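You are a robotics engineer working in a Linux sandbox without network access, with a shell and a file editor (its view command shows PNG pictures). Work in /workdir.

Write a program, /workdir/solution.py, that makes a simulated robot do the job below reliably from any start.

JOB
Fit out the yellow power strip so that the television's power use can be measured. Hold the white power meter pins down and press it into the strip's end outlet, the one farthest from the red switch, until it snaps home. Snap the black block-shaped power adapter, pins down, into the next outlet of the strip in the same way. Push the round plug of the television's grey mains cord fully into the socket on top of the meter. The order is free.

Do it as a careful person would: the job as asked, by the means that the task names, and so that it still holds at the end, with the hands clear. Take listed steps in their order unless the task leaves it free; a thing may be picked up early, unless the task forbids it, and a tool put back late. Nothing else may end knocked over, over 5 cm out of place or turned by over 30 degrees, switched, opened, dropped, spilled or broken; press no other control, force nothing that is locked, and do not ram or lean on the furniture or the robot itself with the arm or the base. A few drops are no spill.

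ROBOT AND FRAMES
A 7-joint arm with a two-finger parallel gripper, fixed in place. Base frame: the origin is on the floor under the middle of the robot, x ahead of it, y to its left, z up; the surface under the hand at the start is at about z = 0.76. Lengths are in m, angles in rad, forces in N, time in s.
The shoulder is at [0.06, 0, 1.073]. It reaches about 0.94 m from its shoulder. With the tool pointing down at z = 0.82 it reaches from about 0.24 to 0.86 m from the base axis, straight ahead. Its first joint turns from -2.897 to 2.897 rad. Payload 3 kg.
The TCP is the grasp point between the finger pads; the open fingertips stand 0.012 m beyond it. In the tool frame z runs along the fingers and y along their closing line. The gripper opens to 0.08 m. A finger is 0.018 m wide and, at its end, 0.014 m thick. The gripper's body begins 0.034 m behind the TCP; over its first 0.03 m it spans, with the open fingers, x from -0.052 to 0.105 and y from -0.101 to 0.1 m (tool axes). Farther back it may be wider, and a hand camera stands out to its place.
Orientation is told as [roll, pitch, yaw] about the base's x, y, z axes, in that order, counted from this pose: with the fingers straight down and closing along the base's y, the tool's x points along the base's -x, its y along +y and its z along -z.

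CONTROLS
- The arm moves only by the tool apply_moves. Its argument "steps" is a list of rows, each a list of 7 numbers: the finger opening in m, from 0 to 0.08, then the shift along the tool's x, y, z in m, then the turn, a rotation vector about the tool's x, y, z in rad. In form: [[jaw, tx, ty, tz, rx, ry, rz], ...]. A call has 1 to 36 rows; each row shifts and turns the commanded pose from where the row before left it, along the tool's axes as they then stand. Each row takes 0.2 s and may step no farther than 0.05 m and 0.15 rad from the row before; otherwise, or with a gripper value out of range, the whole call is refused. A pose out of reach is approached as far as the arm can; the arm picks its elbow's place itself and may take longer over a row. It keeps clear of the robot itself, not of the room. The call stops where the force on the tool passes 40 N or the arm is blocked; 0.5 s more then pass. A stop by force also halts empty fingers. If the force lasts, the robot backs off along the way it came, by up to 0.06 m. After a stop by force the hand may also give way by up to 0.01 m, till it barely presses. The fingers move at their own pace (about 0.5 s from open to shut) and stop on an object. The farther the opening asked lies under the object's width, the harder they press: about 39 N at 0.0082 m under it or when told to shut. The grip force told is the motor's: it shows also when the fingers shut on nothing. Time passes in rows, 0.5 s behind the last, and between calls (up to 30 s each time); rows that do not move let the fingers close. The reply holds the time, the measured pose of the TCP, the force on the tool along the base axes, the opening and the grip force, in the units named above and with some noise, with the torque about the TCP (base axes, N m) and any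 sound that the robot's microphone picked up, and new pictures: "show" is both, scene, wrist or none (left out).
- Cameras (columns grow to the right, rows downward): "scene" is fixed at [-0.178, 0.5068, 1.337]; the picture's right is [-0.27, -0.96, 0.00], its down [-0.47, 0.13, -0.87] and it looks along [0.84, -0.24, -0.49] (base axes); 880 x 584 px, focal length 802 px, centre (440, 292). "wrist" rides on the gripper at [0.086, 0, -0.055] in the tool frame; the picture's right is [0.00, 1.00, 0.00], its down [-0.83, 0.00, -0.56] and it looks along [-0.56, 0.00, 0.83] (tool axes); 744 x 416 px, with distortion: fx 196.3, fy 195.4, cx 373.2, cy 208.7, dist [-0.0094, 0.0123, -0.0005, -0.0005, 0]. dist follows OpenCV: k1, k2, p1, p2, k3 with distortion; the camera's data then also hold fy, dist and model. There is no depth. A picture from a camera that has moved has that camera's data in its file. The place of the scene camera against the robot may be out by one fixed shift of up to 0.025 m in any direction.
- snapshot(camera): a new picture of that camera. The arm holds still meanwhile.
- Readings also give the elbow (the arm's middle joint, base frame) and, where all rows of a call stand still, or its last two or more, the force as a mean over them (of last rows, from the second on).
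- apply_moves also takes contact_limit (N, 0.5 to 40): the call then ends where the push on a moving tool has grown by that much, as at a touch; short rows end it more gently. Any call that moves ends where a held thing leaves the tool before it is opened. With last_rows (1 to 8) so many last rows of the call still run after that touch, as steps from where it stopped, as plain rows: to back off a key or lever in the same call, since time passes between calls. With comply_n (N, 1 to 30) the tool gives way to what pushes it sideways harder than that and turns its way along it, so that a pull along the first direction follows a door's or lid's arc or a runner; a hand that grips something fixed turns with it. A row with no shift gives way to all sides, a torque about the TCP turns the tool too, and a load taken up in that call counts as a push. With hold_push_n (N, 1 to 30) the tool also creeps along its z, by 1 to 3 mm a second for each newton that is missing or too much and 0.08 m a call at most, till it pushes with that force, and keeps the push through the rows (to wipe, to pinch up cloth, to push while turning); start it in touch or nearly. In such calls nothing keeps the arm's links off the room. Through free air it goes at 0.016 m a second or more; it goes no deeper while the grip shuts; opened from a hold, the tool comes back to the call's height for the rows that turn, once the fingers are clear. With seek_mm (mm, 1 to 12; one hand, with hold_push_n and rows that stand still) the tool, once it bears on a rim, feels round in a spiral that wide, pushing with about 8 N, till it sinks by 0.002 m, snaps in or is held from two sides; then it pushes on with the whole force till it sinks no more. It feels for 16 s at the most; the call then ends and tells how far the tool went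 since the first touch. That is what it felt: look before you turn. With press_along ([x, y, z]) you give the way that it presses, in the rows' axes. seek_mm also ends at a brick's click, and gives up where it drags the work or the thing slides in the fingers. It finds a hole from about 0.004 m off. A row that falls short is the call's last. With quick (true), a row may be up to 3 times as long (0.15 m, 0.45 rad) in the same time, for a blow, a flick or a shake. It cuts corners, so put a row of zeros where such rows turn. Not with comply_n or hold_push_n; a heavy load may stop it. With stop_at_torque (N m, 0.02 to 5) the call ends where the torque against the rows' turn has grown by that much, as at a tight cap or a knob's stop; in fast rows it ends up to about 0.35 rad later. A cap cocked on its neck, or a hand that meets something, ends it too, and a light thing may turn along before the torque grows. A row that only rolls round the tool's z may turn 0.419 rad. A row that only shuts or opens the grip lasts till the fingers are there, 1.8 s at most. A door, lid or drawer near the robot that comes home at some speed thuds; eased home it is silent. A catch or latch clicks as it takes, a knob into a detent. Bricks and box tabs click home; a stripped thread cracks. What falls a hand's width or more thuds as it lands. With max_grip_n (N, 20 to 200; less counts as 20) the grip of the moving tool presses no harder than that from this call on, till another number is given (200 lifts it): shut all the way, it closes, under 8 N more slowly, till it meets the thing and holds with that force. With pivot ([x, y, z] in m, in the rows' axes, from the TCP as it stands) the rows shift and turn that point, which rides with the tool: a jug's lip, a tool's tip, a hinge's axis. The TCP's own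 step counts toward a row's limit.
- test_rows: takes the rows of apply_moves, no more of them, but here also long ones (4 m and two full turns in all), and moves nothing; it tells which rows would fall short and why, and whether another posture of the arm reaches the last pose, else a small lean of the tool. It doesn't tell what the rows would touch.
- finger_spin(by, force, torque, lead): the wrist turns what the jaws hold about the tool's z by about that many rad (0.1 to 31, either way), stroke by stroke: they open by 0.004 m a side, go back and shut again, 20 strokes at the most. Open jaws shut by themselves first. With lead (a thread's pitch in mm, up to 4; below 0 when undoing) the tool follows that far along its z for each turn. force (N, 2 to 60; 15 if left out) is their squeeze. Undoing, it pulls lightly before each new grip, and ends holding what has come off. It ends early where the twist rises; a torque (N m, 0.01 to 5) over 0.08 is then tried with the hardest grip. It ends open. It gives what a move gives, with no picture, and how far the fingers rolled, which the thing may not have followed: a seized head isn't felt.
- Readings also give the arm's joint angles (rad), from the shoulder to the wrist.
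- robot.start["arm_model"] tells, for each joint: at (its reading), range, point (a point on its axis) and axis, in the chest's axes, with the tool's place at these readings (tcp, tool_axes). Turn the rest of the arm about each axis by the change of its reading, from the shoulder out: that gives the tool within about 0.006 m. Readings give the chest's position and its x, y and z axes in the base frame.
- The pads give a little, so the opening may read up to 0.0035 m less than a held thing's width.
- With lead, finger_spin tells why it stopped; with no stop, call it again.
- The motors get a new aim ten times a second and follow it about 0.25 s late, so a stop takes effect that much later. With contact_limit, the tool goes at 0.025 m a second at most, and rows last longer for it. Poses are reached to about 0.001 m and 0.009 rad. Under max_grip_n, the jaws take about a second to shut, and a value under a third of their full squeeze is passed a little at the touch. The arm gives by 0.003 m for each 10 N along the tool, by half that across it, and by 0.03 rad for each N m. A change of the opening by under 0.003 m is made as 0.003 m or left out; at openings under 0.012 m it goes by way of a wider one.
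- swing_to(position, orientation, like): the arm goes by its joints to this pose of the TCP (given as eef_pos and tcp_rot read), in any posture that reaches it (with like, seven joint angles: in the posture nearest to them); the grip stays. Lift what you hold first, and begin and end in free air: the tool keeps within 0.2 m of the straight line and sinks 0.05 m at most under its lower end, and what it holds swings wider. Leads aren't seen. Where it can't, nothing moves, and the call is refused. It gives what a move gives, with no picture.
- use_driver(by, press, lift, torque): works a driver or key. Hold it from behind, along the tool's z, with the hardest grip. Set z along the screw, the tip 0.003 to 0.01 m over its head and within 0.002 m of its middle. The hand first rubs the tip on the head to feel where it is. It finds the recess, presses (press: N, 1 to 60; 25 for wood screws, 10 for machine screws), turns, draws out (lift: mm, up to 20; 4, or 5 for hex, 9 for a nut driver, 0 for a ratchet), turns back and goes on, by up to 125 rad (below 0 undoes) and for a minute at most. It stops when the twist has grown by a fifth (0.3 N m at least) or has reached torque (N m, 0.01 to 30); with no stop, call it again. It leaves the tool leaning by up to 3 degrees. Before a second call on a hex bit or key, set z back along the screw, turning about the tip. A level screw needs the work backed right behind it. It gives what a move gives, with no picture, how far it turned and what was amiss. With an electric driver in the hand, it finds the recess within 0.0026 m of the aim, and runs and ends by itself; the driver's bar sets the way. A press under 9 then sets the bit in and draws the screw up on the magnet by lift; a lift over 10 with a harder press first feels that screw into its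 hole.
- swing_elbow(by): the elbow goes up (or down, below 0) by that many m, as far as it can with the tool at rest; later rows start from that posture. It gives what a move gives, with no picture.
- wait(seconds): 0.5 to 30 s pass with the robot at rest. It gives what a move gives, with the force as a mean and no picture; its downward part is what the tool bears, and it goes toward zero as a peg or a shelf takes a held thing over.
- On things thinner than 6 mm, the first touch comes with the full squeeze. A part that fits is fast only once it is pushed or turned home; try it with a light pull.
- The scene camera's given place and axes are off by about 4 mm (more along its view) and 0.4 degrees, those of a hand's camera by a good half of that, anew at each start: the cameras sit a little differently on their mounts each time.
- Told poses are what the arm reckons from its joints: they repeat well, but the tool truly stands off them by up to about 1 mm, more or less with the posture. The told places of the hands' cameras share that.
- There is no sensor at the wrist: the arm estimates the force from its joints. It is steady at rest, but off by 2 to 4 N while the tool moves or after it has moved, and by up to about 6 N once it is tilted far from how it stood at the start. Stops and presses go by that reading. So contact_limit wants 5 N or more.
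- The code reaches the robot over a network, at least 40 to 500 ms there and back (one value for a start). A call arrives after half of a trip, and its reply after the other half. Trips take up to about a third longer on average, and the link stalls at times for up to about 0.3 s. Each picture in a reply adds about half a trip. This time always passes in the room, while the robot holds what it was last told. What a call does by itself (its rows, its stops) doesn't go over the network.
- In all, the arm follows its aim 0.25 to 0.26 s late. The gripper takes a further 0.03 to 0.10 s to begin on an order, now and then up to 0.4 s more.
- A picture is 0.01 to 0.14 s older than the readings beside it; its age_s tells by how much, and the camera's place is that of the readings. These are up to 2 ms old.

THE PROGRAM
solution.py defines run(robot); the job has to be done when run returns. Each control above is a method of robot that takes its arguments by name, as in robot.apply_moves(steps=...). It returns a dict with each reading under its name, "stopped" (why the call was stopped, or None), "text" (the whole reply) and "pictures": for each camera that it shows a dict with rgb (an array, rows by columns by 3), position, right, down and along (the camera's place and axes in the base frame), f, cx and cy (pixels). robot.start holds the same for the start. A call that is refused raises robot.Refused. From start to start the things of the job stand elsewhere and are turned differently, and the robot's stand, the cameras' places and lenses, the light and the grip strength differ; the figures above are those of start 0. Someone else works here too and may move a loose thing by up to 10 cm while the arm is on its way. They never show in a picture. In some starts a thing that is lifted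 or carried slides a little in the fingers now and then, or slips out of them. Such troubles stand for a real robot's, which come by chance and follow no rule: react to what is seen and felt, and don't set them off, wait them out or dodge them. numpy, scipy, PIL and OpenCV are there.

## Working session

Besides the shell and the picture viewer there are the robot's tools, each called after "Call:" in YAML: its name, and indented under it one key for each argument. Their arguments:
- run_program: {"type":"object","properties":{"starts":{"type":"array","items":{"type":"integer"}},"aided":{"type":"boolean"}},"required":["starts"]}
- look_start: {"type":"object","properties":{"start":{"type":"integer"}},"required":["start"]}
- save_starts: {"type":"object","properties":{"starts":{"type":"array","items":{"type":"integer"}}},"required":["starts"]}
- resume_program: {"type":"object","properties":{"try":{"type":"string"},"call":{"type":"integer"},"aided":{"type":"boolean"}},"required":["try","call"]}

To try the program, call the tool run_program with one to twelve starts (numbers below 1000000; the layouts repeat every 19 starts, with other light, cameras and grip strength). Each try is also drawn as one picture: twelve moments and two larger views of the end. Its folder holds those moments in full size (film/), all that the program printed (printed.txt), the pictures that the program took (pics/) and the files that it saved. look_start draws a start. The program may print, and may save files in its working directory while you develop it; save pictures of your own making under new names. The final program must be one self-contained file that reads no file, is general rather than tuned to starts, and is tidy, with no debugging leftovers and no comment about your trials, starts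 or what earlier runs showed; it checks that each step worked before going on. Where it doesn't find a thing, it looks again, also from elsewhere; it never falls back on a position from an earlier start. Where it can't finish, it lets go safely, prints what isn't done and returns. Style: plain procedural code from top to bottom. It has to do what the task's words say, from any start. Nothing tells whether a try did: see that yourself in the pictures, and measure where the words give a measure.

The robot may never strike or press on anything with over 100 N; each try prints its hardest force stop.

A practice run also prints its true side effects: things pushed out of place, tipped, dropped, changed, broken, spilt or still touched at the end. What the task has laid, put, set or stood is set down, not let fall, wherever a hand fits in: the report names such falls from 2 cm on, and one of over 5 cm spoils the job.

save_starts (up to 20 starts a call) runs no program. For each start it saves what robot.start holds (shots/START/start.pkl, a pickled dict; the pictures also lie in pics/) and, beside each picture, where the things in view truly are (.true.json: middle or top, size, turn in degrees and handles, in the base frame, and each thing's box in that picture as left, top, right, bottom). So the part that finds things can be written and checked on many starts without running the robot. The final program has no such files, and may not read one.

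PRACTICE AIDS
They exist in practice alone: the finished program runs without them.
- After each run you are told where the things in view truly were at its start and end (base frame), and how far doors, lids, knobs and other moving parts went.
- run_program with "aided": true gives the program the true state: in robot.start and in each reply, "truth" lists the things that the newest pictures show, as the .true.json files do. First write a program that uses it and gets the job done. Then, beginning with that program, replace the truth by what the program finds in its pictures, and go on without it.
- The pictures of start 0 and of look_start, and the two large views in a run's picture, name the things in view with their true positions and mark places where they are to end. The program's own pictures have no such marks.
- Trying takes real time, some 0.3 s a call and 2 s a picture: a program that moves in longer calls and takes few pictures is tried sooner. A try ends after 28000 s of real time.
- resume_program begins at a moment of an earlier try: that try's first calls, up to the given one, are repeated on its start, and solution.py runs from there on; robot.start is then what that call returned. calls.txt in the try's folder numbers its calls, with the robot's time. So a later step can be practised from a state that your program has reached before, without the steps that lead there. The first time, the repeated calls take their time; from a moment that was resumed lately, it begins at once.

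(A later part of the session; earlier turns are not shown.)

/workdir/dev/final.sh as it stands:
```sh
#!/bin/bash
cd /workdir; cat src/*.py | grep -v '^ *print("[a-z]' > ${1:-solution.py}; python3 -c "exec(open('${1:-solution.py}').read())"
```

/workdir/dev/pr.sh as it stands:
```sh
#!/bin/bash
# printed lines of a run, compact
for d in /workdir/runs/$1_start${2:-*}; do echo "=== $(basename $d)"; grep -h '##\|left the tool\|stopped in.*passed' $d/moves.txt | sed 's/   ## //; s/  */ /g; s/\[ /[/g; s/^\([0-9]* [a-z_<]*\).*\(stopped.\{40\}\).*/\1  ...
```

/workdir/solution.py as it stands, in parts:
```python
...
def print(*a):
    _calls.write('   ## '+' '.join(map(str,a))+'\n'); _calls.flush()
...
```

```bash
cd /workdir && cat src/f_grasp.py
```

```text
# ---------------------------------------------------------------- grasping

def bounds(thing):
    points = np.vstack(thing.parts)
    return points.min(axis=0), points.max(axis=0)


def inside(points, thing, margin):
    """Which points, given in a thing's frame, lie within a margin of the box round it."""
    low, high = bounds(thing)
    return np.all((points > low - margin) & (points < high + margin), axis=-1)


def finger_points(opening):
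    """Points that fill the fingers, in the tool's frame."""
    finger = np.array([(x, opening / 2 + y + max(0, -0.4 * z), z) for x in (-0.01, 0, 0.01)
                       for y in (0, 0.007, 0.014) for z in np.linspace(-0.03, 0.012, 7)])
    return np.vstack([finger, finger * [1, -1, 1]])


def collides(points, thing):
    """Whether one of the points lies in the strip or what is plugged in, leaving out the given thing."""
    return any(inside(place(inv(state.places[other.name]), points), other, 0.003).any()
               for other in (STRIP, *state.home) if other is not thing)


def cells(points):
    """The columns and rows of the height map under these points."""
    counts = np.round((points[:, :2] - state.ground[0, 0, :2]) / GRAIN)
    return np.clip(counts, 0, len(state.ground) - 1).astype(np.int32)


def survey(thing):
    """Map how high things stand round a thing and its socket: as high as no view shows free air.

    The thing itself is left out unless it is None, and so are cords once they have barred every way to it.
    """
    state.ground = grid(shift(*state.places[(thing or PLUG).name][:2, 3], state.table), 0.5, GRAIN)
    seen, known = np.zeros((2, *state.ground.shape[:2]), np.float32)
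    for height in np.arange(GRAIN, CEILING + GRAIN / 2, GRAIN):
        room = np.max([sample(view.room, project(view, state.ground + [0, 0, height])) for view in state.views], axis=0)
        seen[room < CEILING - height + GRAIN / 2] = height
    seen = np.minimum(seen, rank_filter(seen, -2, size=3))
    if state.barred:
        seen = cv2.morphologyEx(seen, cv2.MORPH_OPEN, np.ones((7, 7)))
    for other in filter(None, (STRIP, *state.home, thing)):
        shape = place(state.places[other.name], np.vstack(other.parts + other.feet))
        under = cv2.fillConvexPoly(np.zeros(seen.shape, np.uint8), cv2.convexHull(cells(shape)), 1)
        top = np.float32(shape[:, 2].max() - state.table)
        if other is not STRIP:
            cord = (other is PLUG) & (seen > top)
            seen[(cv2.dilate(under, np.ones((3, 3))) > 0) & ~cord] = 0
        if other is not thing:
            known = np.maximum(known, under * top)
    state.skyline = np.maximum(seen, known)


def depths(points, skyline):
    """How far each point lies under the top of what stands on the table there."""
    return state.table + skyline[tuple(cells(points).T[::-1])] - points[:, 2]


def crowding(points, thing):
    """How many of the points may meet something as they come down; infinite if they surely do."""
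    if points[:, 2].min() < state.table + (0.0015 if thing is PLUG else 0.004) or collides(points, thing):
        return np.inf
    return np.count_nonzero(depths(points, state.skyline) > 0)


def over(tool, distance):
    """The tool pose from which the fingers slide down along a thing's sides to this one."""
    up = np.array([0, 0, 1]) - tool[2, 1] * tool[:3, 1]
    return frame(distance * up / norm(up)) @ tool


def hand_crowding(tool, opening, thing):
    """The crowding of the open hand as it is lowered to this pose."""
    return crowding(place(tool, np.vstack([BODY, finger_points(opening)])), thing)


def can_reach(tool, rise=0.07):
    return posture(tool) is not None and posture(over(tool, rise)) is not None


def grip(tool, width, cost=0):
    """A way to hold a thing: the tool's pose in the thing's frame, the width between the pads, and a cost."""
    return SimpleNamespace(tool=tool, width=width, opening=min(width + 0.024, OPEN), cost=cost)


def neck_grips(pose):
    """Grips on the plug's neck: along it, or with the fingertips across it if it lies too flat for that."""
    grips = [grip(tool_at(NECK, yaw, lean), NECK_WIDTH, 5 * abs(lean))
             for yaw in range(0, 360, 10) for lean in (0, -10, 10, -20, 20, -30, 30, -45, 45)]
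    for yaw, lean, cost in ((180, 22, 500), (180, 12, 550), (0, -40, 600)) if tilt_of(pose) > 70 else ():
        tool = tool_at(place(pose, NECK), heading(pose[:3, 2]) + yaw, lean)
        too_low = state.table + 0.002 - place(tool, finger_points(NECK_WIDTH))[:, 2].min()
        grips.append(grip(inv(pose) @ tool @ shift(z=min(too_low / tool[2, 2], 0)), NECK_WIDTH, cost))
    return grips


def pressing_grips(thing, pose):
    """The grips in which a thing can be brought into a socket; the deeper ones hold it more safely.

    The adapter also has slanting ones, for when it lies on its side.
    """
    if thing is PLUG:
        return neck_grips(pose)
    if thing is ADAPTER:
        middle, sides = (0, -0.002), ((90, 0.048, 0), (-90, 0.048, 30), (0, 0.064, 60), (180, 0.064, 60))
        slants = (-0.013, 0.018, 180, -56), (0.008, 0.022, 0, -56), (0.008, 0.031, 180, 34)
    else:
        middle, sides, slants = (-0.004, 0), ((180, 0.06, 0), (0, 0.06, 100)), ()
    grips = [grip(tool_at((*middle, height), yaw, lean), width, cost + extra) for yaw, width, cost in sides
             for height, lean, extra in ((0.019, 0, 0), (0.028, 0, 40), (0.028, -18, 80), (0.028, 18, 80))]
    return grips + [grip(tool_at((x, middle[1], height), yaw, lean), 0.064, 250) for x, height, yaw, lean in slants]


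def too_slant(thing, tool):
    """Whether a grip, given in the thing's frame, can only stand the adapter in its socket and not press it home."""
    return thing is ADAPTER and (tilt_of(tool @ DOWN) > 25 or norm(tool[:2, 3]) > 0.016)


def turning_grips(thing):
    """Grips from all round a thing that keep off the meter's keys."""
    if thing is PLUG:
        return [grip(tool_at(point, yaw, lean), width, cost)
                for point, width, cost in (((0, 0, 0.005), 0.036, 0), (NECK, NECK_WIDTH, 300))
                for yaw in range(0, 360, 15) for lean in range(-110, 115, 10)]
    low, high = bounds(thing)
    if thing is ADAPTER:
        sides = ((0, None, 0.048), (1, None, 0.064))
    else:
        sides = ((1, None, 0.06), (2, low[0] + 0.009, 0.039), (2, -0.015, 0.044))
    grips = []
    for (axis, x, width), (depth, cost), angle, sign in product(sides, ((0.014, 0), (0.006, 80)), range(32), (1, -1)):
        back, across = np.roll(turn("x", 11.25 * angle)[:3, 1], axis), sign * np.eye(3)[axis]
        inner = (high - low) / 2 - depth
        point = (low + high) / 2 + np.clip(0.08 * back, -inner, inner)
        tool = frame((x or point[0], *point[1:]), np.transpose([np.cross(back, across), across, -back]))
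        fingers = place(tool, finger_points(width))
        on_keys = thing is METER and np.all((fingers > METER_KEYS[0]) & (fingers < METER_KEYS[1]), axis=1).any()
        if not on_keys and not inside(place(tool, BODY), thing, 0.003).any():
            grips.append(grip(tool, width, cost))
    return grips


def meets_stub(pose, way):
    """Whether a finger would land on the stub of the adapter's cord as it comes down to this grip."""
    lowering = [over(pose @ way.tool, height) for height in np.arange(0, 0.05, 0.005)]
    x, y, z = np.vstack([place(inv(tool) @ pose, CORD_STUB) for tool in lowering]).T
    return np.any((abs(x) < 0.011) & (abs(y) > way.width / 2) & (z < 0.014))


def grip_cost(thing, pose, way):
    """How awkward it is to hold the thing in this way where it has this pose."""
    tool = pose @ way.tool
    lean = tilt_of(tool @ DOWN)
    crowd = hand_crowding(tool, way.opening, thing) if lean < 60 else np.inf
    tried = sum(norm(tool[:3, 3] - other[:3, 3]) < 0.015 and abs(tool[:3, 1] @ other[:3, 1]) > 0.96
                for other in state.blocked)
    if crowd > 70 or tried > 1 or thing is ADAPTER and meets_stub(pose, way):
        return np.inf
    hidden = min(crowding(place(tool, LINE_OF_SIGHT), thing), 20) if thing is PLUG else 0
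    return way.cost + 5 * (crowd + hidden) + crowd ** 2 / 4 + lean ** 2 / 40 + 200 * abs(tool[2, 1]) + 500 * tried


def suits_socket(thing, socket, way):
    """Whether the hand can bring the thing to its socket when it holds it in this way."""
    tool = socket @ shift(z=PIN_LENGTH / 2 * too_slant(thing, way.tool)) @ way.tool
    stations = [shift(0.004, 0.004) @ tool] + [frame(stand_off(tool)) @ tool] * (thing is PLUG)
    return np.isfinite(hand_crowding(tool, way.opening, thing)) and all(can_reach(at, 0.035) for at in stations)


def stand_off(tool):
    """The shift that brings the camera to where it sees past the plug in the fingers."""
    return -0.024 * level(tool[:3, 0])


def usable_grips(thing, pose, grips):
    """Those of the grips, with their costs, that the hand can take where the thing lies; the best first."""
    costs = [grip_cost(thing, pose, way) for way in grips]
    for index in np.argsort(costs):
        if np.isfinite(costs[index]) and can_reach(pose @ grips[index].tool, 0.2):
            yield grips[index], costs[index]


def wrist_turn(start, goal):
    """How far the wrist has to turn between two tool poses."""
    first, last = (wrap(lean_and_yaw(tool)[1] - heading(tool[:3, 3]) - 45) for tool in (start, goal))
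    return abs(last - first)


def stands_at(thing, pose, view):
    """Whether a view shows the thing at this pose."""
    def doubts(other):
        return step_between(pose, other)[2:] / [0.001, 0.03, 0.03, 0.05]

    if state.load is not None:
        held = cover(view, [place(view.tool @ state.load.held, part) for part in state.load.thing.parts])
        view = SimpleNamespace(**vars(view))
        view.clear = view.clear & (1 - cv2.dilate(held, np.ones((7, 7))))
    seen, share = fit([view], thing, pose, (8, 6, 4, 3, 2), doubts)
    print("unmoved", round(share, 2), np.round(step_between(pose, seen) * 1000))
    moved = norm(place(seen, thing.anchor) - place(pose, thing.anchor))
    return share > (0.2 if thing is PLUG else 0.4) and moved < 0.006


def check_unmoved(thing, pose, view):
    if not stands_at(thing, pose, view):
        raise Trouble(f"the {thing.name} is no longer where it was")


def take(thing, pose, way):
    """Grasp a thing where it lies."""
    tool = pose @ way.tool
    print("take", thing.name, "yaw", np.round(lean_and_yaw(tool)[1]), "lean", round(tilt_of(tool @ DOWN)), "theta", round(tilt_of(way.tool @ DOWN)), "crowd", hand_crowding(tool, way.opening, thing))
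    state.jaw = way.opening
    travel(over(tool, 0.07))
    check_unmoved(thing, pose, look())
    state.blocked.append(tool)
    if not move(tool, within=0.0012, contact_limit=10) and gap(hand(), tool)[0] > 0.002:
        raise Trouble(f"the hand met something on its way to the {thing.name}")
    check_unmoved(thing, pose, look())
    miss = step_between(hand(), tool)
    set_jaw(SHUT)
    state.load = SimpleNamespace(thing=thing, held=shift(miss[0], 0, miss[2]) @ inv(way.tool), way=way, taken=pose,
                                 yaw=lean_and_yaw(tool)[1])
    check_held()
    state.blocked, state.barred = [], False


def check_held():
    load = state.load
    if abs(state.reply["opening"] - load.way.width) > 0.0035:
        note(load.thing, hand() @ load.held)
        raise Trouble(f"the {load.thing.name} is not between the fingers")


def carry(pose, **options):
    """Move the hand so that the thing in it goes straight to this pose."""
    arrived = move(pose @ inv(state.load.held), stride=0.01, twist=0.07, contact_limit=12, **options)
    check_held()
    if not arrived:
        raise Trouble(f"the {state.load.thing.name} could not be carried on")


def turning_aside(way):
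    """The way with its turn made at the end that is away from the strip, which the plug's cord would sweep along."""
    start, line = way[0][:3, 3], (way[-1] - way[0])[:3, 3]
    gone = np.minimum(np.arange(len(way)) * CARRY_STRIDE / (norm(line) + 1e-9), 1)
    gone = 1 - gone[::-1] if by_strip(start + line) else gone
    return [frame(start + part * line, step[:3, :3]) for part, step in zip(gone, way)]


def route(pose):
    """Tool poses that take the held thing to a pose, round or low over whatever is in the way, so that
    it cannot fall far; and for each, whether the thing would brush the strip if it slid down in the fingers."""
    load, patch = state.load, np.ones((3, 3))
    without_cords = cv2.morphologyEx(state.skyline, cv2.MORPH_OPEN, patch)
    skyline = cv2.dilate(state.skyline if load.thing is METER else without_cords, patch)
    cord = [CORD_ARCH] * (load.thing is PLUG)
    shape = place(load.held, np.vstack([lattice(*bounds(load.thing)), *load.thing.feet, *cord]))
    whole = np.vstack([shape, finger_points(load.way.width), BODY])
    straight, options = way_between(hand(), pose @ inv(load.held), CARRY_STRIDE, 0.07), []
    straight = turning_aside(straight) if load.thing is PLUG else straight
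    for end in place(straight[0], whole), place(straight[-1], whole):
        underside = np.ones_like(skyline)
        np.minimum.at(underside, tuple(cells(end).T[::-1]), np.maximum(end[:, 2] - state.table, 0))
        skyline = np.minimum(skyline, cv2.erode(underside, patch))
    aside = np.cross([0, 0, 1], (straight[-1] - straight[0])[:3, 3])
    arch = np.sin([np.pi * gap(straight[0], step)[0] / (gap(straight[0], straight[-1])[0] + 1e-9) for step in straight])
    for bow in (0, 0.15, -0.15, 0.3, -0.3):
        way = [frame(bow * part * aside) @ step for part, step in zip(arch, straight)]
        rises = maximum_filter1d([depths(place(step, whole), skyline).max() for step in way], 3) + load.thing.clearance
        options.append((rises.mean() + 0.03 * abs(bow), [shift(z=rise) @ step for rise, step in zip(rises, way)]))
    stops = min(options, key=lambda option: option[0])[1]
    return stops, [collides(place(shift(z=-0.025) @ stop, shape), load.thing) for stop in stops]


def can_bring(pose):
    """Whether the hand reaches, and has room, to bring the thing to this pose as it holds it now."""
    tool = pose @ inv(state.load.held)
    return posture(tool) is not None and np.isfinite(crowding(place(tool, BODY), state.load.thing))


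def transport(pose):
    """Carry the held thing to a pose in legs, and look after each how it is held; give those views."""
    load, first, views, stalls = state.load, state.load.held, [], 0
    while len(views) < 25 and stalls < 3:
        stops, risky = route(pose)
        leg = [hand(), *stops[:1 + np.count_nonzero(np.cumsum(np.where(risky[1:], 5, 1)) <= 10)]]
        print("transport", [int(1000 * lowest(state.load.thing, stop @ state.load.held)) for stop in leg])
        steps = []
        for start, goal in zip(leg, leg[1:]):
            count = int(gap(start, goal)[0] / 0.015) + 1
            steps += [step_between(start, goal) / count] * count
        smooth = send(steps, contact_limit=12)
        check_held()
        views.append(look())
        if not measure_held(views[-1]) and load.thing is not PLUG:
            raise Trouble(f"the {load.thing.name} cannot be made out in the fingers")
        if gap(load.held, first)[1] > 15 and not can_bring(pose):
            raise Trouble(f"the {load.thing.name} has swung in the fingers")
        if smooth and leg[-1] is stops[-1]:
            carry(pose)
            return views
        stalls += not smooth or gap(hand(), leg[-1])[1] > 4
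    raise Trouble(f"the {load.thing.name} met something on its way")


def measure_held(view):
    """Find how the thing sits in the fingers, where it may have slid or swung; tell whether it could be made out."""
    load, before = state.load, state.load.held
    across, roll = inv(before)[:3, 1], 0.05 if load.thing is PLUG else 0.01

    def fitted(start, play, reaches):
        def doubts(pose):
            held = inv(view.tool) @ pose
            return [*(place(before, inv(held)[:3, 3]) / play), *((held[:3, :3] @ across)[[0, 2]] / roll)]

        return fit([view], load.thing, view.tool @ start, reaches, doubts)

    if load.thing is PLUG:
        tight, loose = (0.0003, 0.0004, 0.0003), (0.0003, 0.0004, 0.1)
    else:
        tight, loose = (0.001, 0.0004, 0.001), (0.01, 0.0004, 0.1)
    pose, share = fitted(before, tight, (12, 8, 6, 4, 3, 2, 2))
    unchanged = fitted(before, tight, (3, 2, 2))
    if load.thing is PLUG and unchanged[1] > share - 0.15:
        pose, share = unchanged
    if share < (0.85 if load.thing is PLUG else 0.7):
        swings = [turn("y", angle) for angle in (-40, -24, -10, 0, 10, 24, 40)]
        starts = [swing @ shift(z=slide) @ before for slide in np.arange(0, 0.035, 0.008) for swing in swings]
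        if load.thing is not PLUG:
            starts += [shift(z=slide) @ swing @ before for slide in np.arange(0.016, 0.06, 0.008) for swing in swings]
        slid = max((fitted(start, loose, (10, 8, 6, 5, 4, 3, 2, 2)) for start in starts), key=lambda entry: entry[1])
        if slid[1] > max(share + (0.1 if load.thing is PLUG else 0.3), 0.6):
            pose, share = slid
    print("held", round(share, 2), np.round(step_between(inv(before), inv(pose) @ view.tool) * [1e3, 1e3, 1e3, 57.3, 57.3, 57.3], 1))
    if share > 0.35:
        load.held = inv(view.tool) @ pose
    return share > (0.2 if load.thing is PLUG else 0.35)


def rise_freely():
    """Lift the hand bit by bit; tell whether it got clear without a cord tugging at it."""
    for _ in range(5):
        move(over(hand(), 0.022), within=0.01)
        rest(2)
        print("rise", state.reply["force"])
        if state.reply["force"][2] < -4:
            return False
    return True


def let_go():
    """Open the fingers and lift the hand clear; if the plug's cord has wound round it, turn it back first."""
    load, pose = state.load, hand() @ state.load.held
    set_jaw(load.way.opening)
    note(load.thing, pose)
    state.load, low = None, over(hand(), 0.025)
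    if load.thing is not PLUG:
        move(hand() @ shift(z=-0.045), stride=0.02, within=0.01, contact_limit=10)
        move(over(hand(), 0.03), within=0.01)
    elif not rise_freely():
        move(low, within=0.01)
        move(tool_at(place(pose, NECK) + [0, 0, 0.035], load.yaw), within=0.01, contact_limit=10)
        rise_freely()


def downward():
    """The direction of the held thing's pins, in the tool's axes."""
    return -state.load.held[:3, 2]


def bear(force):
    """Bring the push along the held thing's pins to about this force."""
    for _ in range(4):
        rest(1)
        excess = -np.dot(state.reply["force"], hand()[:3, :3] @ downward()) - force
        if abs(excess) < 6 or (force == 0 and excess < 0):
            return
        send([np.r_[-downward() * excess * 0.0003, 0, 0, 0]])


def free_spot(near, room):
    """A place on the bare table, in easy reach and close to the given point, with room round it."""
    space = cv2.distanceTransform(np.uint8(cv2.medianBlur(state.skyline, 3) < 0.012), cv2.DIST_L2, 5) * GRAIN
    cost = (norm(state.ground[..., :2] - near[:2], axis=2) + 6 * np.maximum(room - space, 0)
            + 3 * np.maximum(abs(norm(state.ground[..., :2], axis=2) - 0.6) - 0.1, 0))
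    return state.ground.reshape(-1, 3)[cost.argmin()]


def set_down(pose, push=5):
    """Lower the held thing until it bears on what is under this pose."""
    transport(shift(z=0.01) @ pose)
    move(shift(z=-0.012) @ pose @ inv(state.load.held), stride=0.002, contact_limit=push)


def sweep(thing, pose, tips):
    """Lead the shut fingertips through these points to push a thing; tell whether there is room to do so."""
    for yaw in (0, 180):
        stroke = [tool_at(tip + [0, 0, 0.012], heading(tips[-1] - tips[0]) + yaw) for tip in tips]
        if all(can_reach(tool) and hand_crowding(tool, SHUT, thing) < 70 for tool in stroke):
            state.jaw = SHUT
            travel(over(stroke[0], 0.07))
            check_unmoved(thing, pose, look())
            if not move(stroke[0], within=0.0015, contact_limit=8):
                raise Trouble(f"the fingers met something on their way to the {thing.name}")
            send([step_between(a, b) for a, b in zip(stroke, stroke[1:])], contact_limit=12)
            move(over(hand(), 0.07), within=0.01)
            return True
    return False


def tip_up(pose):
    """Roll the meter, which lies on its side or leans to it, back onto its pins; tell whether there is room."""
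    side, ahead, hull = np.sign(pose[2, 1]), -level(pose[:3, 2]), np.vstack(METER.parts + METER.feet)
    rolled, arc = pose, []
    for _ in range(int(np.degrees(np.arctan2(abs(pose[2, 1]), pose[2, 2])) / 6)):
        arc.append(place(rolled, (-0.012, 0.023 * side, 0.043)) - 0.009 * ahead)
        pivot = hull[place(rolled @ turn("x", -6 * side), hull)[:, 2].argmin()]
        rolled = rolled @ frame(pivot) @ turn("x", -6 * side) @ frame(-pivot)
    landing = place(frame(0.015 * ahead) @ rolled, lattice(*bounds(METER)))
    print("tip up", round(tilt_of(pose)), collides(landing, METER))
    return not collides(landing, METER) and sweep(METER, pose, [arc[0] - 0.015 * ahead, *arc])


def shove(thing, pose):
    """Push a thing toward a spot that has more room round it; tell whether the fingers can get behind it."""
    middle = place(pose, (-0.01 if thing is METER else 0, 0, thing.anchor[2]))
    body, spot = place(pose, lattice(*bounds(thing), 0.005)), free_spot(middle, 0.1)
    for veer in (0, 45, -45, 90, -90):
        ahead = turn("z", heading(spot - middle) + veer)[:3, 0]
        lane = body[abs(np.cross(body - middle, ahead)[:, 2]) < 0.016]
        under_top = max(lane[:, 2].max() - 0.012, state.table + PLATE_HEIGHT + 0.004)
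        height = middle[2] - 0.004 if thing is PLUG else under_top
        behind = ((lane[lane[:, 2] > height - 0.005] - middle) @ ahead).min(initial=0) - 0.016
        tips = [np.r_[(middle + (behind + along) * ahead)[:2], height] for along in np.arange(0, 0.05, 0.008)]
        print("shove", veer, round(heading(ahead)))
        if not collides(middle[None] + 0.035 * ahead, thing) and sweep(thing, pose, tips):
            return True
    return False


def stage_cost(thing, pose, goal, steps_left, socket):
    """How far from ready a thing would be if it were set down in the goal pose."""
    if thing is PLUG:
        return 500 * steps_left + 2 * gap(pose, goal)[1]
    if thing is ADAPTER:
        pull = norm(place(goal, CORD_STUB[0]) - place(socket, CORD_STUB[0]))
        return 500 * steps_left + 2500 * pull + min(choose_grip(thing, goal, socket)[1], 1000)
    if steps_left < 0.5:
        crowd = hand_crowding(goal @ pressing_grips(thing, goal)[0].tool, OPEN, thing)
        facing = crowd / 10 - goal[:3, 0] @ socket[:3, 0]
    else:
        righted = place(frame(-0.05 * level(goal[:3, 2])) @ goal, lattice(*bounds(thing)))
        facing = goal[:3, 2] @ level(goal[:3, 3]) + 6 * collides(righted, thing)
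    return 500 * steps_left + 50 * facing


def best_stage(thing, pose, grips):
    """One of the grips, given with their costs, and the pose in which it best sets the thing down; or None."""
    socket, spot = state.places[STRIP.name] @ thing.seat, free_spot(place(pose, thing.anchor), thing.room)
    goals = [(steps_left, resting(thing, spot, turn("z", heading(pose[:3, 0]) + yaw) @ turn(axis, angle)))
             for steps_left, axis, angles in thing.stages for angle in angles for yaw in range(0, 360, 30)]
    goals = [(stage_cost(thing, pose, goal, steps_left, socket), goal) for steps_left, goal in goals]
    options = []
    for (way, cost), (worth, goal) in product(grips, goals):
        effort = grip_cost(thing, goal, way) + wrist_turn(pose @ way.tool, goal @ way.tool) / 3
        options.append((cost + worth + effort, way, goal))
    for cost, way, goal in sorted(options, key=lambda option: option[0]):
        if np.isfinite(cost) and can_reach(goal @ way.tool):
            print("turn over", round(cost), round(tilt_of(pose)), "->", round(tilt_of(goal)), np.round(spot, 3), "lean", round(tilt_of(goal @ way.tool @ DOWN)))
            return way, goal
    return None


def turn_over(thing, pose):
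    """Set a thing that lies awkwardly down again where there is room, a step nearer to being ready."""
    if thing is PLUG:
        pose = frame(pose[:3, 3]) @ turn("z", heading(pose[:3, 2])) @ turn("y", tilt_of(pose))
    stage = best_stage(thing, pose, islice(usable_grips(thing, pose, turning_grips(thing)), 50))
    if stage is not None:
        take(thing, pose, stage[0])
        set_down(stage[1])
        let_go()
    elif not shove(thing, pose):
        state.barred = True
        raise Trouble(f"there is no way to take hold of the {thing.name}")
```

```bash
cd /workdir && cat src/f_plug.py src/g_insert.py src/h_main.py
```

```text
# ---------------------------------------------------------------- the plug's twist

def side_viewpoints(pose):
    """Tool poses on different sides of the plug, as low as there is room, from which its pins show; the best first."""
    survey(None)
    skyline, whole = cv2.dilate(state.skyline, np.ones((5, 5))), np.vstack([BODY, finger_points(OPEN)])
    pins, view, options = place(pose, (0, 0, -PIN_LENGTH / 2)), state.views[-1], []
    distances, leans, asides = (0.09, 0.12, 0.16, 0.2), (25, 45), (-60, -40, 0, 40, 60)
    for side, distance, lean, aside in product(range(0, 360, 15), distances, leans, asides):
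        tool = tool_at((0, 0, 0), side + 180 + aside, lean)
        tool = frame(pins + place(turn("z", side), (distance, 0, 0.35 * distance)) - place(tool, CAMERA)) @ tool
        tool = shift(z=max(depths(place(tool, whole), skyline).max() + 0.012, 0)) @ tool
        camera, seen = place(tool, CAMERA), place(view.tool @ inv(tool), lattice(pins - 0.02, pins + 0.02, 0.05))
        if sample(view.clear, project(view, seen)[None]).all() and not collides(np.linspace(camera, pins), PLUG):
            eye, depth = place(inv(pose), camera), place(inv(view.told), seen)[:, 2].mean()
            options.append((min(1 - 0.8 * eye[2] / norm(eye[:2]), 1) * norm(eye[:2]) / norm(eye) / depth, side, tool))
    sides = []
    for shown, side, tool in sorted(options, key=lambda option: -option[0]):
        if shown > 1.5 and all(abs(wrap(side - other)) > 35 for other in sides) and can_reach(tool):
            sides.append(side)
            yield tool


def look_low(tool):
    travel(over(tool, 0.07))
    if not move(tool, contact_limit=8):
        raise Trouble("the hand met something on its way down")
    view = look()
    move(over(tool, 0.07), within=0.01)
    return view


def find_twist(pose):
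    """The plug's pose, turned about its axis to where its pins are; None if they cannot be made out."""
    views, twists, tools = list(state.views)[-6:], np.arange(-180, 180, 2), side_viewpoints(pose)
    views += map(look_low, islice(tools, 2))
    while True:
        pose, share = fit(views, PLUG, pose, (4, 3, 2, 2))
        evidence = gaussian_filter1d(sum(pin_evidence(view, PLUG, pose, twists) for view in views), 3, mode="wrap")
        best = twists[evidence.argmax()]
        lead = evidence.max() - evidence[abs(wrap(twists - best)) > 25].max()
        tool = next(tools, None)
        if lead > 1.5 or tool is None:
            break
        views.append(look_low(tool))
    print("twist", len(views) - 6, round(share, 2), round(evidence.max(), 2), round(lead, 2), "yaw", round(heading((pose @ turn("z", best))[:3, 0])))
    note(PLUG, pose @ turn("z", best))
    return pose @ turn("z", best) if share > 0.4 and lead > 0.2 else None


def upright(tool):
    """The tool pose without its lean."""
    return tool_at(tool[:3, 3], lean_and_yaw(tool)[1])


def stand_cost(stand, socket):
    """How awkward it is to stand the held plug up in this pose, swing the hand upright and go on to the socket."""
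    tool = stand @ inv(state.load.held)
    joints = [posture(tool), posture(over(tool, 0.03)), posture(upright(tool))]
    if any(angles is None for angles in joints):
        return np.inf
    effort = norm(joints[0] - state.reply["joint angles"]) + norm(joints[0] - joints[2])
    crowd = crowding(place(tool, np.vstack([BODY, WRIST])), PLUG)
    return 5 * crowd + 30 * effort + 10 * tilt_of(stand) + wrist_turn(tool, socket @ inv(state.load.held))


def ready_for(socket, most_lean):
    """Whether the hand can bring the plug to the socket as it holds it now, leaning no more than this."""
    way = grip(inv(state.load.held), NECK_WIDTH)
    return tilt_of(way.tool @ DOWN) < most_lean and suits_socket(PLUG, socket, way)


def swing_upright(socket):
    """Press the held plug onto the table, and swing the hand about its neck toward the vertical."""
    load, neck = state.load, place(state.load.held, NECK)
    pose = hand() @ load.held
    stand = shift(*place(pose, (0, 0, -PIN_LENGTH))) @ turn("z", lean_and_yaw(pose @ DOWN)[1]) @ shift(z=PIN_LENGTH)
    for tool in way_between(hand(), upright(hand()), twist=0.25)[1:]:
        bear(25)
        over_pins = np.r_[place(stand, NECK)[:2], place(hand(), neck)[2]]
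        move(frame(over_pins - place(tool, neck)) @ tool, twist=0.06, within=0.01)
        load.held = frame(neck - place(inv(hand()) @ stand, NECK)) @ inv(hand()) @ stand
        print("stood", state.reply["force"], round(tilt_of(hand() @ DOWN)), _truth("television plug")["tilt"])
        if ready_for(socket, 25):
            break
    load.taken, load.way.tool = stand, inv(load.held)
    carry(shift(z=0.02) @ stand)
    measure_held(look())


def straighten(socket):
    """If the hand leans too much for the socket, stand the plug on its pins and swing the hand upright over it."""
    spot = free_spot(place(state.load.taken, PLUG.anchor), 0.06)
    for _ in range(4):
        if ready_for(socket, 55):
            return
        facing = turn("z", heading(state.load.held[2, :3]))
        stand = min((resting(PLUG, spot, turn("z", yaw) @ facing @ turn("y", tilt) @ inv(facing))
                     for yaw in range(0, 360, 15) for tilt in (0, 7, 14)), key=lambda stand: stand_cost(stand, socket))
        print("stand", stand_cost(stand, socket), np.round(spot, 3), lean_and_yaw(stand @ inv(state.load.held)), tilt_of(stand))
        if np.isinf(stand_cost(stand, socket)):
            break
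        set_down(stand)
        swing_upright(socket)
    raise Trouble("the plug cannot be straightened in the fingers")


# ---------------------------------------------------------------- plugging in

def height_over(socket):
    """How far the held thing's face stands over the socket's plate."""
    return (inv(socket) @ hand() @ state.load.held)[2, 3]


def lower(distance, limit):
    """Go along the pins until the push has grown by the limit."""
    count = int(distance / 0.002) + 1
    send([np.r_[downward() * distance / count, 0, 0, 0]] * count, contact_limit=limit)


def rock():
    """Push on the held thing and rock it on its face until it snaps, in case it is cocked in the slots."""
    held, last = state.load.held, np.eye(4)
    angles = (4, 7) if state.load.thing is PLUG else (2, 3)
    for angle, side in [(0, 0), *product(angles, range(0, 360, 60)), (0, 0)]:
        tipped = held @ turn("z", side) @ turn("y", angle) @ turn("z", -side) @ inv(held)
        smooth = send([step_between(last, tipped) / 4] * 4, hold_push_n=25, press_along=downward().tolist())
        print("rock", angle, side, has_snapped(), state.reply["force"])
        check_held()
        if has_snapped() or not smooth:
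            break
        last = tipped
    bear(0)


def press_home(socket):
    """Push on the held thing until it snaps or the push is as hard as it may be; tell whether its pins went in."""
    start = height_over(socket)
    for give in (0.016, 0.02):
        lower(max(height_over(socket), 0) + give, 32)
        rest(2)
        print("press", 32 if give < 0.02 else 35, "snap" * has_snapped(), round(height_over(socket) * 1000, 1), state.reply["force"])
        bear(0)
        if has_snapped():
            return True
        check_held()
        if height_over(socket) < -0.005:
            break
    sunk = start - height_over(socket)
    measure_held(look())
    if np.isinf(depth_in(socket, hand() @ state.load.held)):
        return False
    rock()
    return has_snapped() or sunk > 0.002


def feel_in(socket):
    """Lower the held thing onto the socket and feel for the slots; tell whether the pins went in."""
    carry(socket @ shift(z=PIN_LENGTH + 0.004), within=0.0006)
    lower(0.011, 6)
    entered = max(height_over(socket), PIN_LENGTH) - 0.004
    print("touch", round(height_over(socket) * 1000, 1))
    if height_over(socket) > entered:
        rest(3, hold_push_n=12, seek_mm=4, press_along=downward().tolist())
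        print("seek", np.round(step_between(socket, hand() @ state.load.held) * [1e3, 1e3, 1e3, 57.3, 57.3, 57.3], 1), str(state.reply["stopped"])[17:60])
    check_held()
    if height_over(socket) < entered and norm(step_between(socket, hand() @ state.load.held)[:2]) > 0.005:
        measure_held(look())
    return height_over(socket) < entered


def sight_socket(views, socket):
    """The socket's pose by the newest view that shows its slots, as long as the last view bears that out."""
    thing = state.load.thing
    base, outlets = (METER, SOCKETS[3:]) if thing is PLUG else (STRIP, SOCKETS[:3])
    for index, (view, reach) in enumerate(product(views[:-5:-1], (0.012, 0.045))):
        seen = measure_sockets([view], socket, [inv(thing.seat) @ outlet for outlet in outlets], reach)
        if seen is not None and (index == 0 or stands_at(base, seen @ inv(thing.seat), views[-1])):
            print("socket", index, np.round(step_between(socket, seen) * [1e3, 1e3, 1e3, 57.3, 57.3, 57.3], 1))
            return seen
    check_unmoved(base, socket @ inv(thing.seat), views[-1])
    return socket


def approach(socket):
    """Carry the held thing to just over the socket, following that if it has been moved; give the socket's pose."""
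    load = state.load
    for _ in range(3):
        aside = stand_off(socket @ inv(load.held)) * (load.thing is PLUG)
        expected, socket = socket, sight_socket(transport(frame(aside) @ socket @ shift(z=PIN_LENGTH + 0.012)), socket)
        note(STRIP, socket @ inv(load.thing.seat))
        if gap(expected, socket)[0] < 0.012:
            return socket
    raise Trouble("the socket does not stay in its place")


def insert(socket):
    """Carry the held thing to the socket and press it in, or only stand it there if it needs a better grip for that.

    The round plug may have twisted in the fingers, so it is tried a little to either side as well.
    """
    load = state.load
    for twist in np.diff((0, -8, 8, -16, 18) if load.thing is PLUG else (0, 0, 0), prepend=0):
        socket = approach(socket)
        if not measure_held(look()):
            raise Trouble(f"the {load.thing.name} cannot be made out in the fingers")
        load.held = load.held @ turn("z", twist)
        carry(socket @ shift(z=PIN_LENGTH + 0.01))
        entered = feel_in(socket)
        if entered and too_slant(load.thing, inv(load.held)):
            lower(max(height_over(socket) - PIN_LENGTH / 2, 0) + 0.003, 12)
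            bear(0)
            return
        if entered and press_home(socket):
            return
        bear(0)
        carry(shift(z=0.012) @ hand() @ load.held)
    raise Trouble(f"the pins of the {load.thing.name} do not find the slots")


# ---------------------------------------------------------------- the job

def return_pose():
    """Where to put the held thing back: as it lay if the hand can do that, else with the hand as it was then.

    The adapter is rather laid down leaning, because its cord easily topples it off its pins.
    """
    load = state.load
    if load.thing is ADAPTER:
        stage = best_stage(ADAPTER, hand() @ load.held, [(grip(inv(load.held), load.way.width), 0)])
        if stage is not None:
            return stage[1]
    if can_bring(load.taken):
        return load.taken
    pose = load.taken @ load.way.tool @ load.held
    return shift(z=lowest(load.thing, load.taken) - lowest(load.thing, pose)) @ pose


def put_back():
    """After a mishap, set down whatever is still in the fingers and lift the hand clear."""
    load = state.load
    if load is not None and state.reply["opening"] > 0.004:
        try:
            bear(0)
            if gap(hand() @ load.held, load.taken)[0] > 0.008:
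                set_down(return_pose())
        except Trouble as trouble:
            print(f"While putting it back: {trouble}.")
        if state.reply["opening"] > 0.004:
            move(shift(z=-0.12) @ hand(), stride=0.005, contact_limit=5)
            let_go()
    state.load = None
    if load is not None:
        set_jaw(load.way.opening)
    move(over(hand(), 0.07), stride=0.02, within=0.01)


def choose_grip(thing, pose, socket):
    """The best grip that suits both where the thing lies and its socket, or None; and its cost."""
    options = [(None, np.inf)]
    for way, cost in islice(usable_grips(thing, pose, pressing_grips(thing, pose)), 40):
        cost += wrist_turn(pose @ way.tool, socket @ way.tool) / 3
        if suits_socket(thing, socket, way):
            options.append((way, cost))
        elif thing is PLUG and suits_socket(thing, socket, grip(upright(way.tool), way.width)):
            options.append((way, cost + 300))
    return min(options, key=lambda option: option[1])


def choose_plug_grip(pose, socket):
    """The plug's pose with its twist, and the best grip for it; the grip is None if it has to be moved first."""
    depth, twisted = depth_in(socket, pose), None
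    if np.isfinite(depth):
        twisted = socket @ shift(z=depth)
    elif any(usable_grips(PLUG, pose, neck_grips(pose))):
        twisted = find_twist(pose)
        survey(PLUG)
    for swivel in (ELBOW_UP, ELBOW_ASIDE):
        state.swivel = swivel
        way = None if twisted is None else choose_grip(PLUG, twisted, socket)[0]
        if way is not None:
            return twisted, way
    return pose, None


def check_seated(thing):
    """Look whether a thing is home now, and whether those before it still are."""
    strip = state.places[STRIP.name]
    views = look_round(place(strip @ thing.seat, thing.anchor))
    for other in list(state.home):
        pose, share = fit(views, other, strip @ other.seat)
        print("still", other.name, round(share, 2), round(1000 * (pose - strip @ other.seat)[2, 3], 1))
        if share > 0.7 and pose[2, 3] > (strip @ other.seat)[2, 3] + SEATED:
            state.home.remove(other)
    pose = seen_in_socket(views, thing, strip @ thing.seat)
    if has_snapped() and pose is not None and depth_in(strip @ thing.seat, pose) < SEATED:
        state.home.append(thing)


def advance(thing):
    """Take a thing from wherever it is a step on toward its socket."""
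    state.views.clear()
    state.task = thing.name
    state.jaw, state.swivel, state.headroom = OPEN, ELBOW_UP, 0.25 if METER in state.home else 0.2
    socket = find(STRIP) @ thing.seat
    pose = find(thing)
    depth = depth_in(socket, pose)
    if has_snapped() and depth < SEATED:
        state.home.append(thing)
        return
    state.snapped.discard(thing.name)
    look_wide(place(pose, thing.anchor))
    survey(thing)
    pose, way = choose_plug_grip(pose, socket) if thing is PLUG else (pose, choose_grip(thing, pose, socket)[0])
    tried, state.remedy = state.remedy, None
    crowded = way and thing is not PLUG and np.isinf(depth) and hand_crowding(pose @ way.tool, way.opening, thing) > 8
    if way is None or crowded and tried is not turn_over:
        leans = thing is METER and abs(pose[2, 1]) > 0.4 and pose[2, 2] > (0.3 if tried is tip_up else -0.3)
        state.remedy = tip_up if leans and tip_up(pose) else turn_over
        if state.remedy is turn_over:
            turn_over(thing, pose)
        return
    take(thing, pose, way)
    if np.isfinite(depth):
        press_home(socket)
    else:
        if thing is PLUG:
            straighten(socket)
        insert(socket)
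    let_go()
    check_seated(thing)


def plug_in(thing):
    """Get one thing home, starting afresh after each mishap."""
    for _ in range(8):
        try:
            advance(thing)
        except (Trouble, state.robot.Refused) as trouble:
            print(f"Starting afresh: {trouble}.")
            put_back()
        if thing in state.home:
            note(STRIP, state.places[STRIP.name])
            return


def run(robot):
    begin(robot)
    for _ in range(2):
        for thing in THINGS:
            if thing not in state.home and (thing is not PLUG or METER in state.home):
                plug_in(thing)
    with suppress(OutOfReach):
        move(drawn_in(raised(hand(), 0.3)), within=0.01)
    for thing in THINGS:
        print(f"The {thing.name} is {'' if thing in state.home else 'NOT '}plugged in.")
```

```bash
cd /workdir && dev/final.sh && cp solution.py /tmp/final_v3.py && wc solution.py && grep -n 'print\|truth' solution.py; awk 'length>120{print FILENAME": "FNR": "length}' solution.py; python3 -m pyflakes solution.py 2>&1 | head; python3 - <<'E'
import ast,re
s=open('/workdir/solution.py').read()
t=ast.parse(s)
names=set()
for n in t.body:
    if isinstance(n,(ast.FunctionDef,ast.ClassDef)): names.add(n.name)
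    elif isinstance(n,ast.Assign):
        for tg in n.targets:
            for x in ast.walk(tg):
                if isinstance(x,ast.Name): names.add(x.id)
    elif isinstance(n,(ast.Import,ast.ImportFrom)):
        for a in n.names: names.add(a.asname or a.name)
for n in sorted(names):
    if len(re.findall(r'\b'+n+r'\b',s))<2: print('unused',n)
# unused locals
for f in ast.walk(t):
    if isinstance(f,ast.FunctionDef):
        st={x.id for x in ast.walk(f) if isinstance(x,ast.Name) and isinstance(x.ctx,ast.Store)}
        ld={x.id for x in ast.walk(f) if isinstance(x,ast.Name) and isinstance(x.ctx,ast.Load)}
        u=st-ld-{'_'}
        if u: print(f.name,u)
        ua={a.arg for a in f.args.args}-ld
        if ua: print('arg',f.name,ua)
E
```

```text
 1613  9630 75812 solution.py
1506:            print(f"While putting it back: {trouble}.")
1597:            print(f"Starting afresh: {trouble}.")
1613:        print(f"The {thing.name} is {'' if thing in state.home else 'NOT '}plugged in.")
python3.13: No module named pyflakes
```

```bash
cd /workdir && for s in 3065 3063; do dev/pr.sh 063 $s 'transport\|held\|unmoved\|depth\|signs\|in socket\|still\|rise\|socket '; done | cut -c1-150 | head -150
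```

```text
=== 063_start3065
STRIP (array([0.563, 0.465]), np.float64(-33.0))
inspect adapter 0.84 [0.342 0.471 0.799] 1 -0.0
take adapter yaw 45.0 lean 1 theta 0 crowd 0
touch 15.7
press 32 snap 1.0 [1.6, 1.5, 0.7]
inspect power meter 0.97 [0.372 0.325 0.792] 15 -0.002
take power meter yaw 128.0 lean 15 theta 0 crowd 0
touch 9.2
press 32 snap 1.5 [1.5, -2.7, 2.4]
inspect television plug 0.9 [0.544 0.325 0.781] 67 0.0
twist 4 0.63 12.52 2.43 yaw 63
 truth plug: dyaw 0 tilt 65/66 d [-1. 0. 1.]
take television plug yaw 113.0 lean 42 theta 30 crowd 0
 truth plug: dyaw 4 tilt 48/46 d [3. 2. -2.]
Starting afresh: the television plug is not between the fingers.
inspect television plug 0.91 [0.529 0.347 0.782] 67 0.0
twist 2 0.71 10.21 2.03 yaw 64
 truth plug: dyaw 5 tilt 65/66 d [-1. -0. 1.]
take television plug yaw 117.0 lean 28 theta 45 crowd 0
stand 200.98933828056295 [0.589 0.345 0.761] (array([0.3804, -0.5433, 0. ]), np.float64(34.99999999999999)) 6.9999999999999725
 truth plug: dyaw -12 tilt 33/37 d [-1. 0. -0.]
 truth plug: dyaw -8 tilt 7/11 d [-1. 0. 0.]
 truth plug: dyaw -7 tilt 2/7 d [-1. 1. 0.]
stood [1.9, -0.1, 10.6] 21 11
 truth plug: dyaw -10 tilt 11/3 d [-1. 0. 1.]
 truth plug: dyaw -9 tilt 7/0 d [-1. 1. 2.]
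 truth plug: dyaw -9 tilt 7/1 d [-1. 1. 1.]
 truth plug: dyaw -9 tilt 7/2 d [0. 1. 1.]
 truth plug: dyaw -9 tilt 6/1 d [-1. 1. 0.]
touch 17.4
seek [0.3 -0.3 16.3 0.3 0.1 0.1] 
 truth plug: dyaw -13 tilt 1/3 d [-1. 0. 0.]
 truth plug: dyaw -13 tilt 3/0 d [-1. 1. 0.]
 truth plug: dyaw -13 tilt 3/0 d [-1. 0. 1.]
touch 16.6
seek [0.8 -0.5 16.1 0.6 -0.2 0.3] 
 truth plug: dyaw -23 tilt 1/2 d [-0. 1. 0.]
 truth plug: dyaw -22 tilt 1/1 d [-1. 0. 1.]
 truth plug: dyaw -22 tilt 1/0 d [-1. 1. 0.]
touch 16.2
seek [-0.4 1.6 16.3 -0.2 -0. -0.3] 
 truth plug: dyaw -17 tilt 4/0 d [-0. -0. -0.]
 truth plug: dyaw -17 tilt 4/1 d [-0. 0. -0.]
 truth plug: dyaw -18 tilt 4/1 d [0. -0. -0.]
touch 16.6
seek [0.7 -0.3 16.2 0.2 0.1 0.5] 
 truth plug: dyaw -42 tilt 0/0 d [-1. 1. 0.]
 truth plug: dyaw -42 tilt 0/0 d [-1. 1. 0.]
touch 16.1
seek [0.7 -0.5 15.9 0. -0.5 -1. ] 
Starting afresh: the pins of the television plug do not find the slots.
 truth plug: dyaw -11 tilt 1/1 d [-0. 0. 0.]
 truth plug: dyaw -10 tilt 2/2 d [-1. 1. 1.]
 truth plug: dyaw -11 tilt 2/2 d [-1. 0. 0.]
 truth plug: dyaw -10 tilt 2/4 d [-2. 1. 1.]
 truth plug: dyaw -9 tilt 1/4 d [-2. 0. 1.]
 truth plug: dyaw -9 tilt 4/1 d [-2. 1. 1.]
inspect television plug 0.9 [0.591 0.344 0.786] 1 -0.0
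twist 6 0.69 1.64 0.32 yaw 72
 truth plug: dyaw -1 tilt 0/0 d [-1. 0. 1.]
take television plug yaw 112.0 lean 0 theta 0 crowd 0
 truth plug: dyaw -1 tilt 0/1 d [-1. 1. 1.]
 truth plug: dyaw -1 tilt 1/1 d [-1. 1. 1.]
 truth plug: dyaw -0 tilt 2/2 d [-2. 1. 1.]
 truth plug: dyaw 0 tilt 2/1 d [-1. 1. 1.]
 truth plug: dyaw 0 tilt 3/0 d [-1. 0. 1.]
 truth plug: dyaw 0 tilt 3/1 d [-1. 0. 1.]
touch 17.6
press 32 snap 1.2 [-2.2, -6.1, 29.8]
The adapter is plugged in.
The power meter is plugged in.
The television plug is plugged in.
=== 063_start3063
STRIP (array([0.67 , 0.499]), np.float64(-32.9))
inspect adapter 0.83 [0.449 0.505 0.799] 0 -0.0
take adapter yaw 45.0 lean 0 theta 0 crowd 0
touch 16.9
press 32 2.3 [1.0, 0.3, -6.1]
press 35 snap 1.1 [0.6, 0.1, -0.5]
inspect power meter 0.95 [0.478 0.359 0.792] 15 -0.002
take power meter yaw 128.0 lean 15 theta 0 crowd 0
touch 17.3
press 32 snap 1.4 [-1.2, -0.1, -1.6]
inspect television plug 0.87 [0.64 0.244 0.781] 62 0.0
twist 2 0.69 13.63 4.13 yaw -167
 truth plug: dyaw 5 tilt 63/63 d [-1. -0. 0.]
take television plug yaw 49.0 lean 18 theta 45 crowd 0
 truth plug: dyaw 6 tilt 54/57 d [-1. -0. 2.]
 truth plug: dyaw 27 tilt 25/25 d [-0. -1. 0.]
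 truth plug: dyaw 27 tilt 8/7 d [0. -1. 1.]
 truth plug: dyaw 27 tilt 5/4 d [0. -1. 1.]
 truth plug: dyaw 27 tilt 3/1 d [-0. -1. 1.]
 truth plug: dyaw 27 tilt 2/1 d [-0. -1. 1.]
 truth plug: dyaw 27 tilt 2/0 d [-0. -1. 1.]
touch 18.1
seek [0.6 -0.6 17.5 0.3 0.1 -0.2] 
 truth plug: dyaw 27 tilt 1/2 d [-0. -1. 0.]
 truth plug: dyaw 26 tilt 2/0 d [-0. -1. 1.]
 truth plug: dyaw 26 tilt 2/0 d [-0. -1. 1.]
touch 21.5
seek [-0.4 -0.4 21.2 0.2 0.5 0.8] 
 truth plug: dyaw 17 tilt 6/4 d [0. -1. 4.]
 truth plug: dyaw 17 tilt 2/0 d [1. -1. 4.]
 truth plug: dyaw 16 tilt 1/1 d [1. -1. 5.]
touch 20.8
seek [0.8 0.6 20.9 0.5 0.3 -0.1] 
 truth plug: dyaw 33 tilt 0/2 d [1. -1. 4.]
 truth plug: dyaw 32 tilt 2/1 d [0. -1. 4.]
 truth plug: dyaw 32 tilt 1/0 d [1. -1. 4.]
touch 21.0
seek [-3.3 4.6 21. 0.7 -0.3 0. ] 
 truth plug: dyaw 6 tilt 0/0 d [2. -1. 4.]
 truth plug: dyaw 6 tilt 1/2 d [1. -1. 4.]
 truth plug: dyaw 7 tilt 1/0 d [0. -1. 4.]
touch 21.0
seek [0. 0.8 20.8 0.4 0.3 -1. ] 
Starting afresh: the pins of the television plug do not find the slots.
 truth plug: dyaw 40 tilt 6/5 d [1. -2. 4.]
 truth plug: dyaw 40 tilt 11/11 d [-0. -2. 4.]
 truth plug: dyaw 43 tilt 27/27 d [-1. -2. 3.]
 truth plug: dyaw 61 tilt 49/52 d [-2. -2. 3.]
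 truth plug: dyaw 43 tilt 57/57 d [-4. -4. 2.]
 truth plug: dyaw 39 tilt 63/62 d [-4. -4. 0.]
inspect television plug 0.87 [0.637 0.254 0.781] 64 0.0
twist 2 0.67 13.29 4.24 yaw -169
 truth plug: dyaw 4 tilt 64/64 d [0. 0. -1.]
take television plug yaw 51.0 lean 19 theta 45 crowd 0
 truth plug: dyaw 5 tilt 56/61 d [-1. -2. 2.]
 truth plug: dyaw 2 tilt 35/34 d [-0. -3. 1.]
 truth plug: dyaw 3 tilt 13/13 d [0. -2. 3.]
 truth plug: dyaw 4 tilt 8/8 d [-1. -2. 4.]
 truth plug: dyaw 3 tilt 3/3 d [0. -1. 4.]
 truth plug: dyaw 3 tilt 2/0 d [-0. -1. 3.]
 truth plug: dyaw 3 tilt 2/0 d [-0. -0. 4.]
touch 20.1
press 32 snap 4.9 [2.6, 1.1, 2.0]
The adapter is plugged in.
The power meter is plugged in.
The television plug is plugged in.
```

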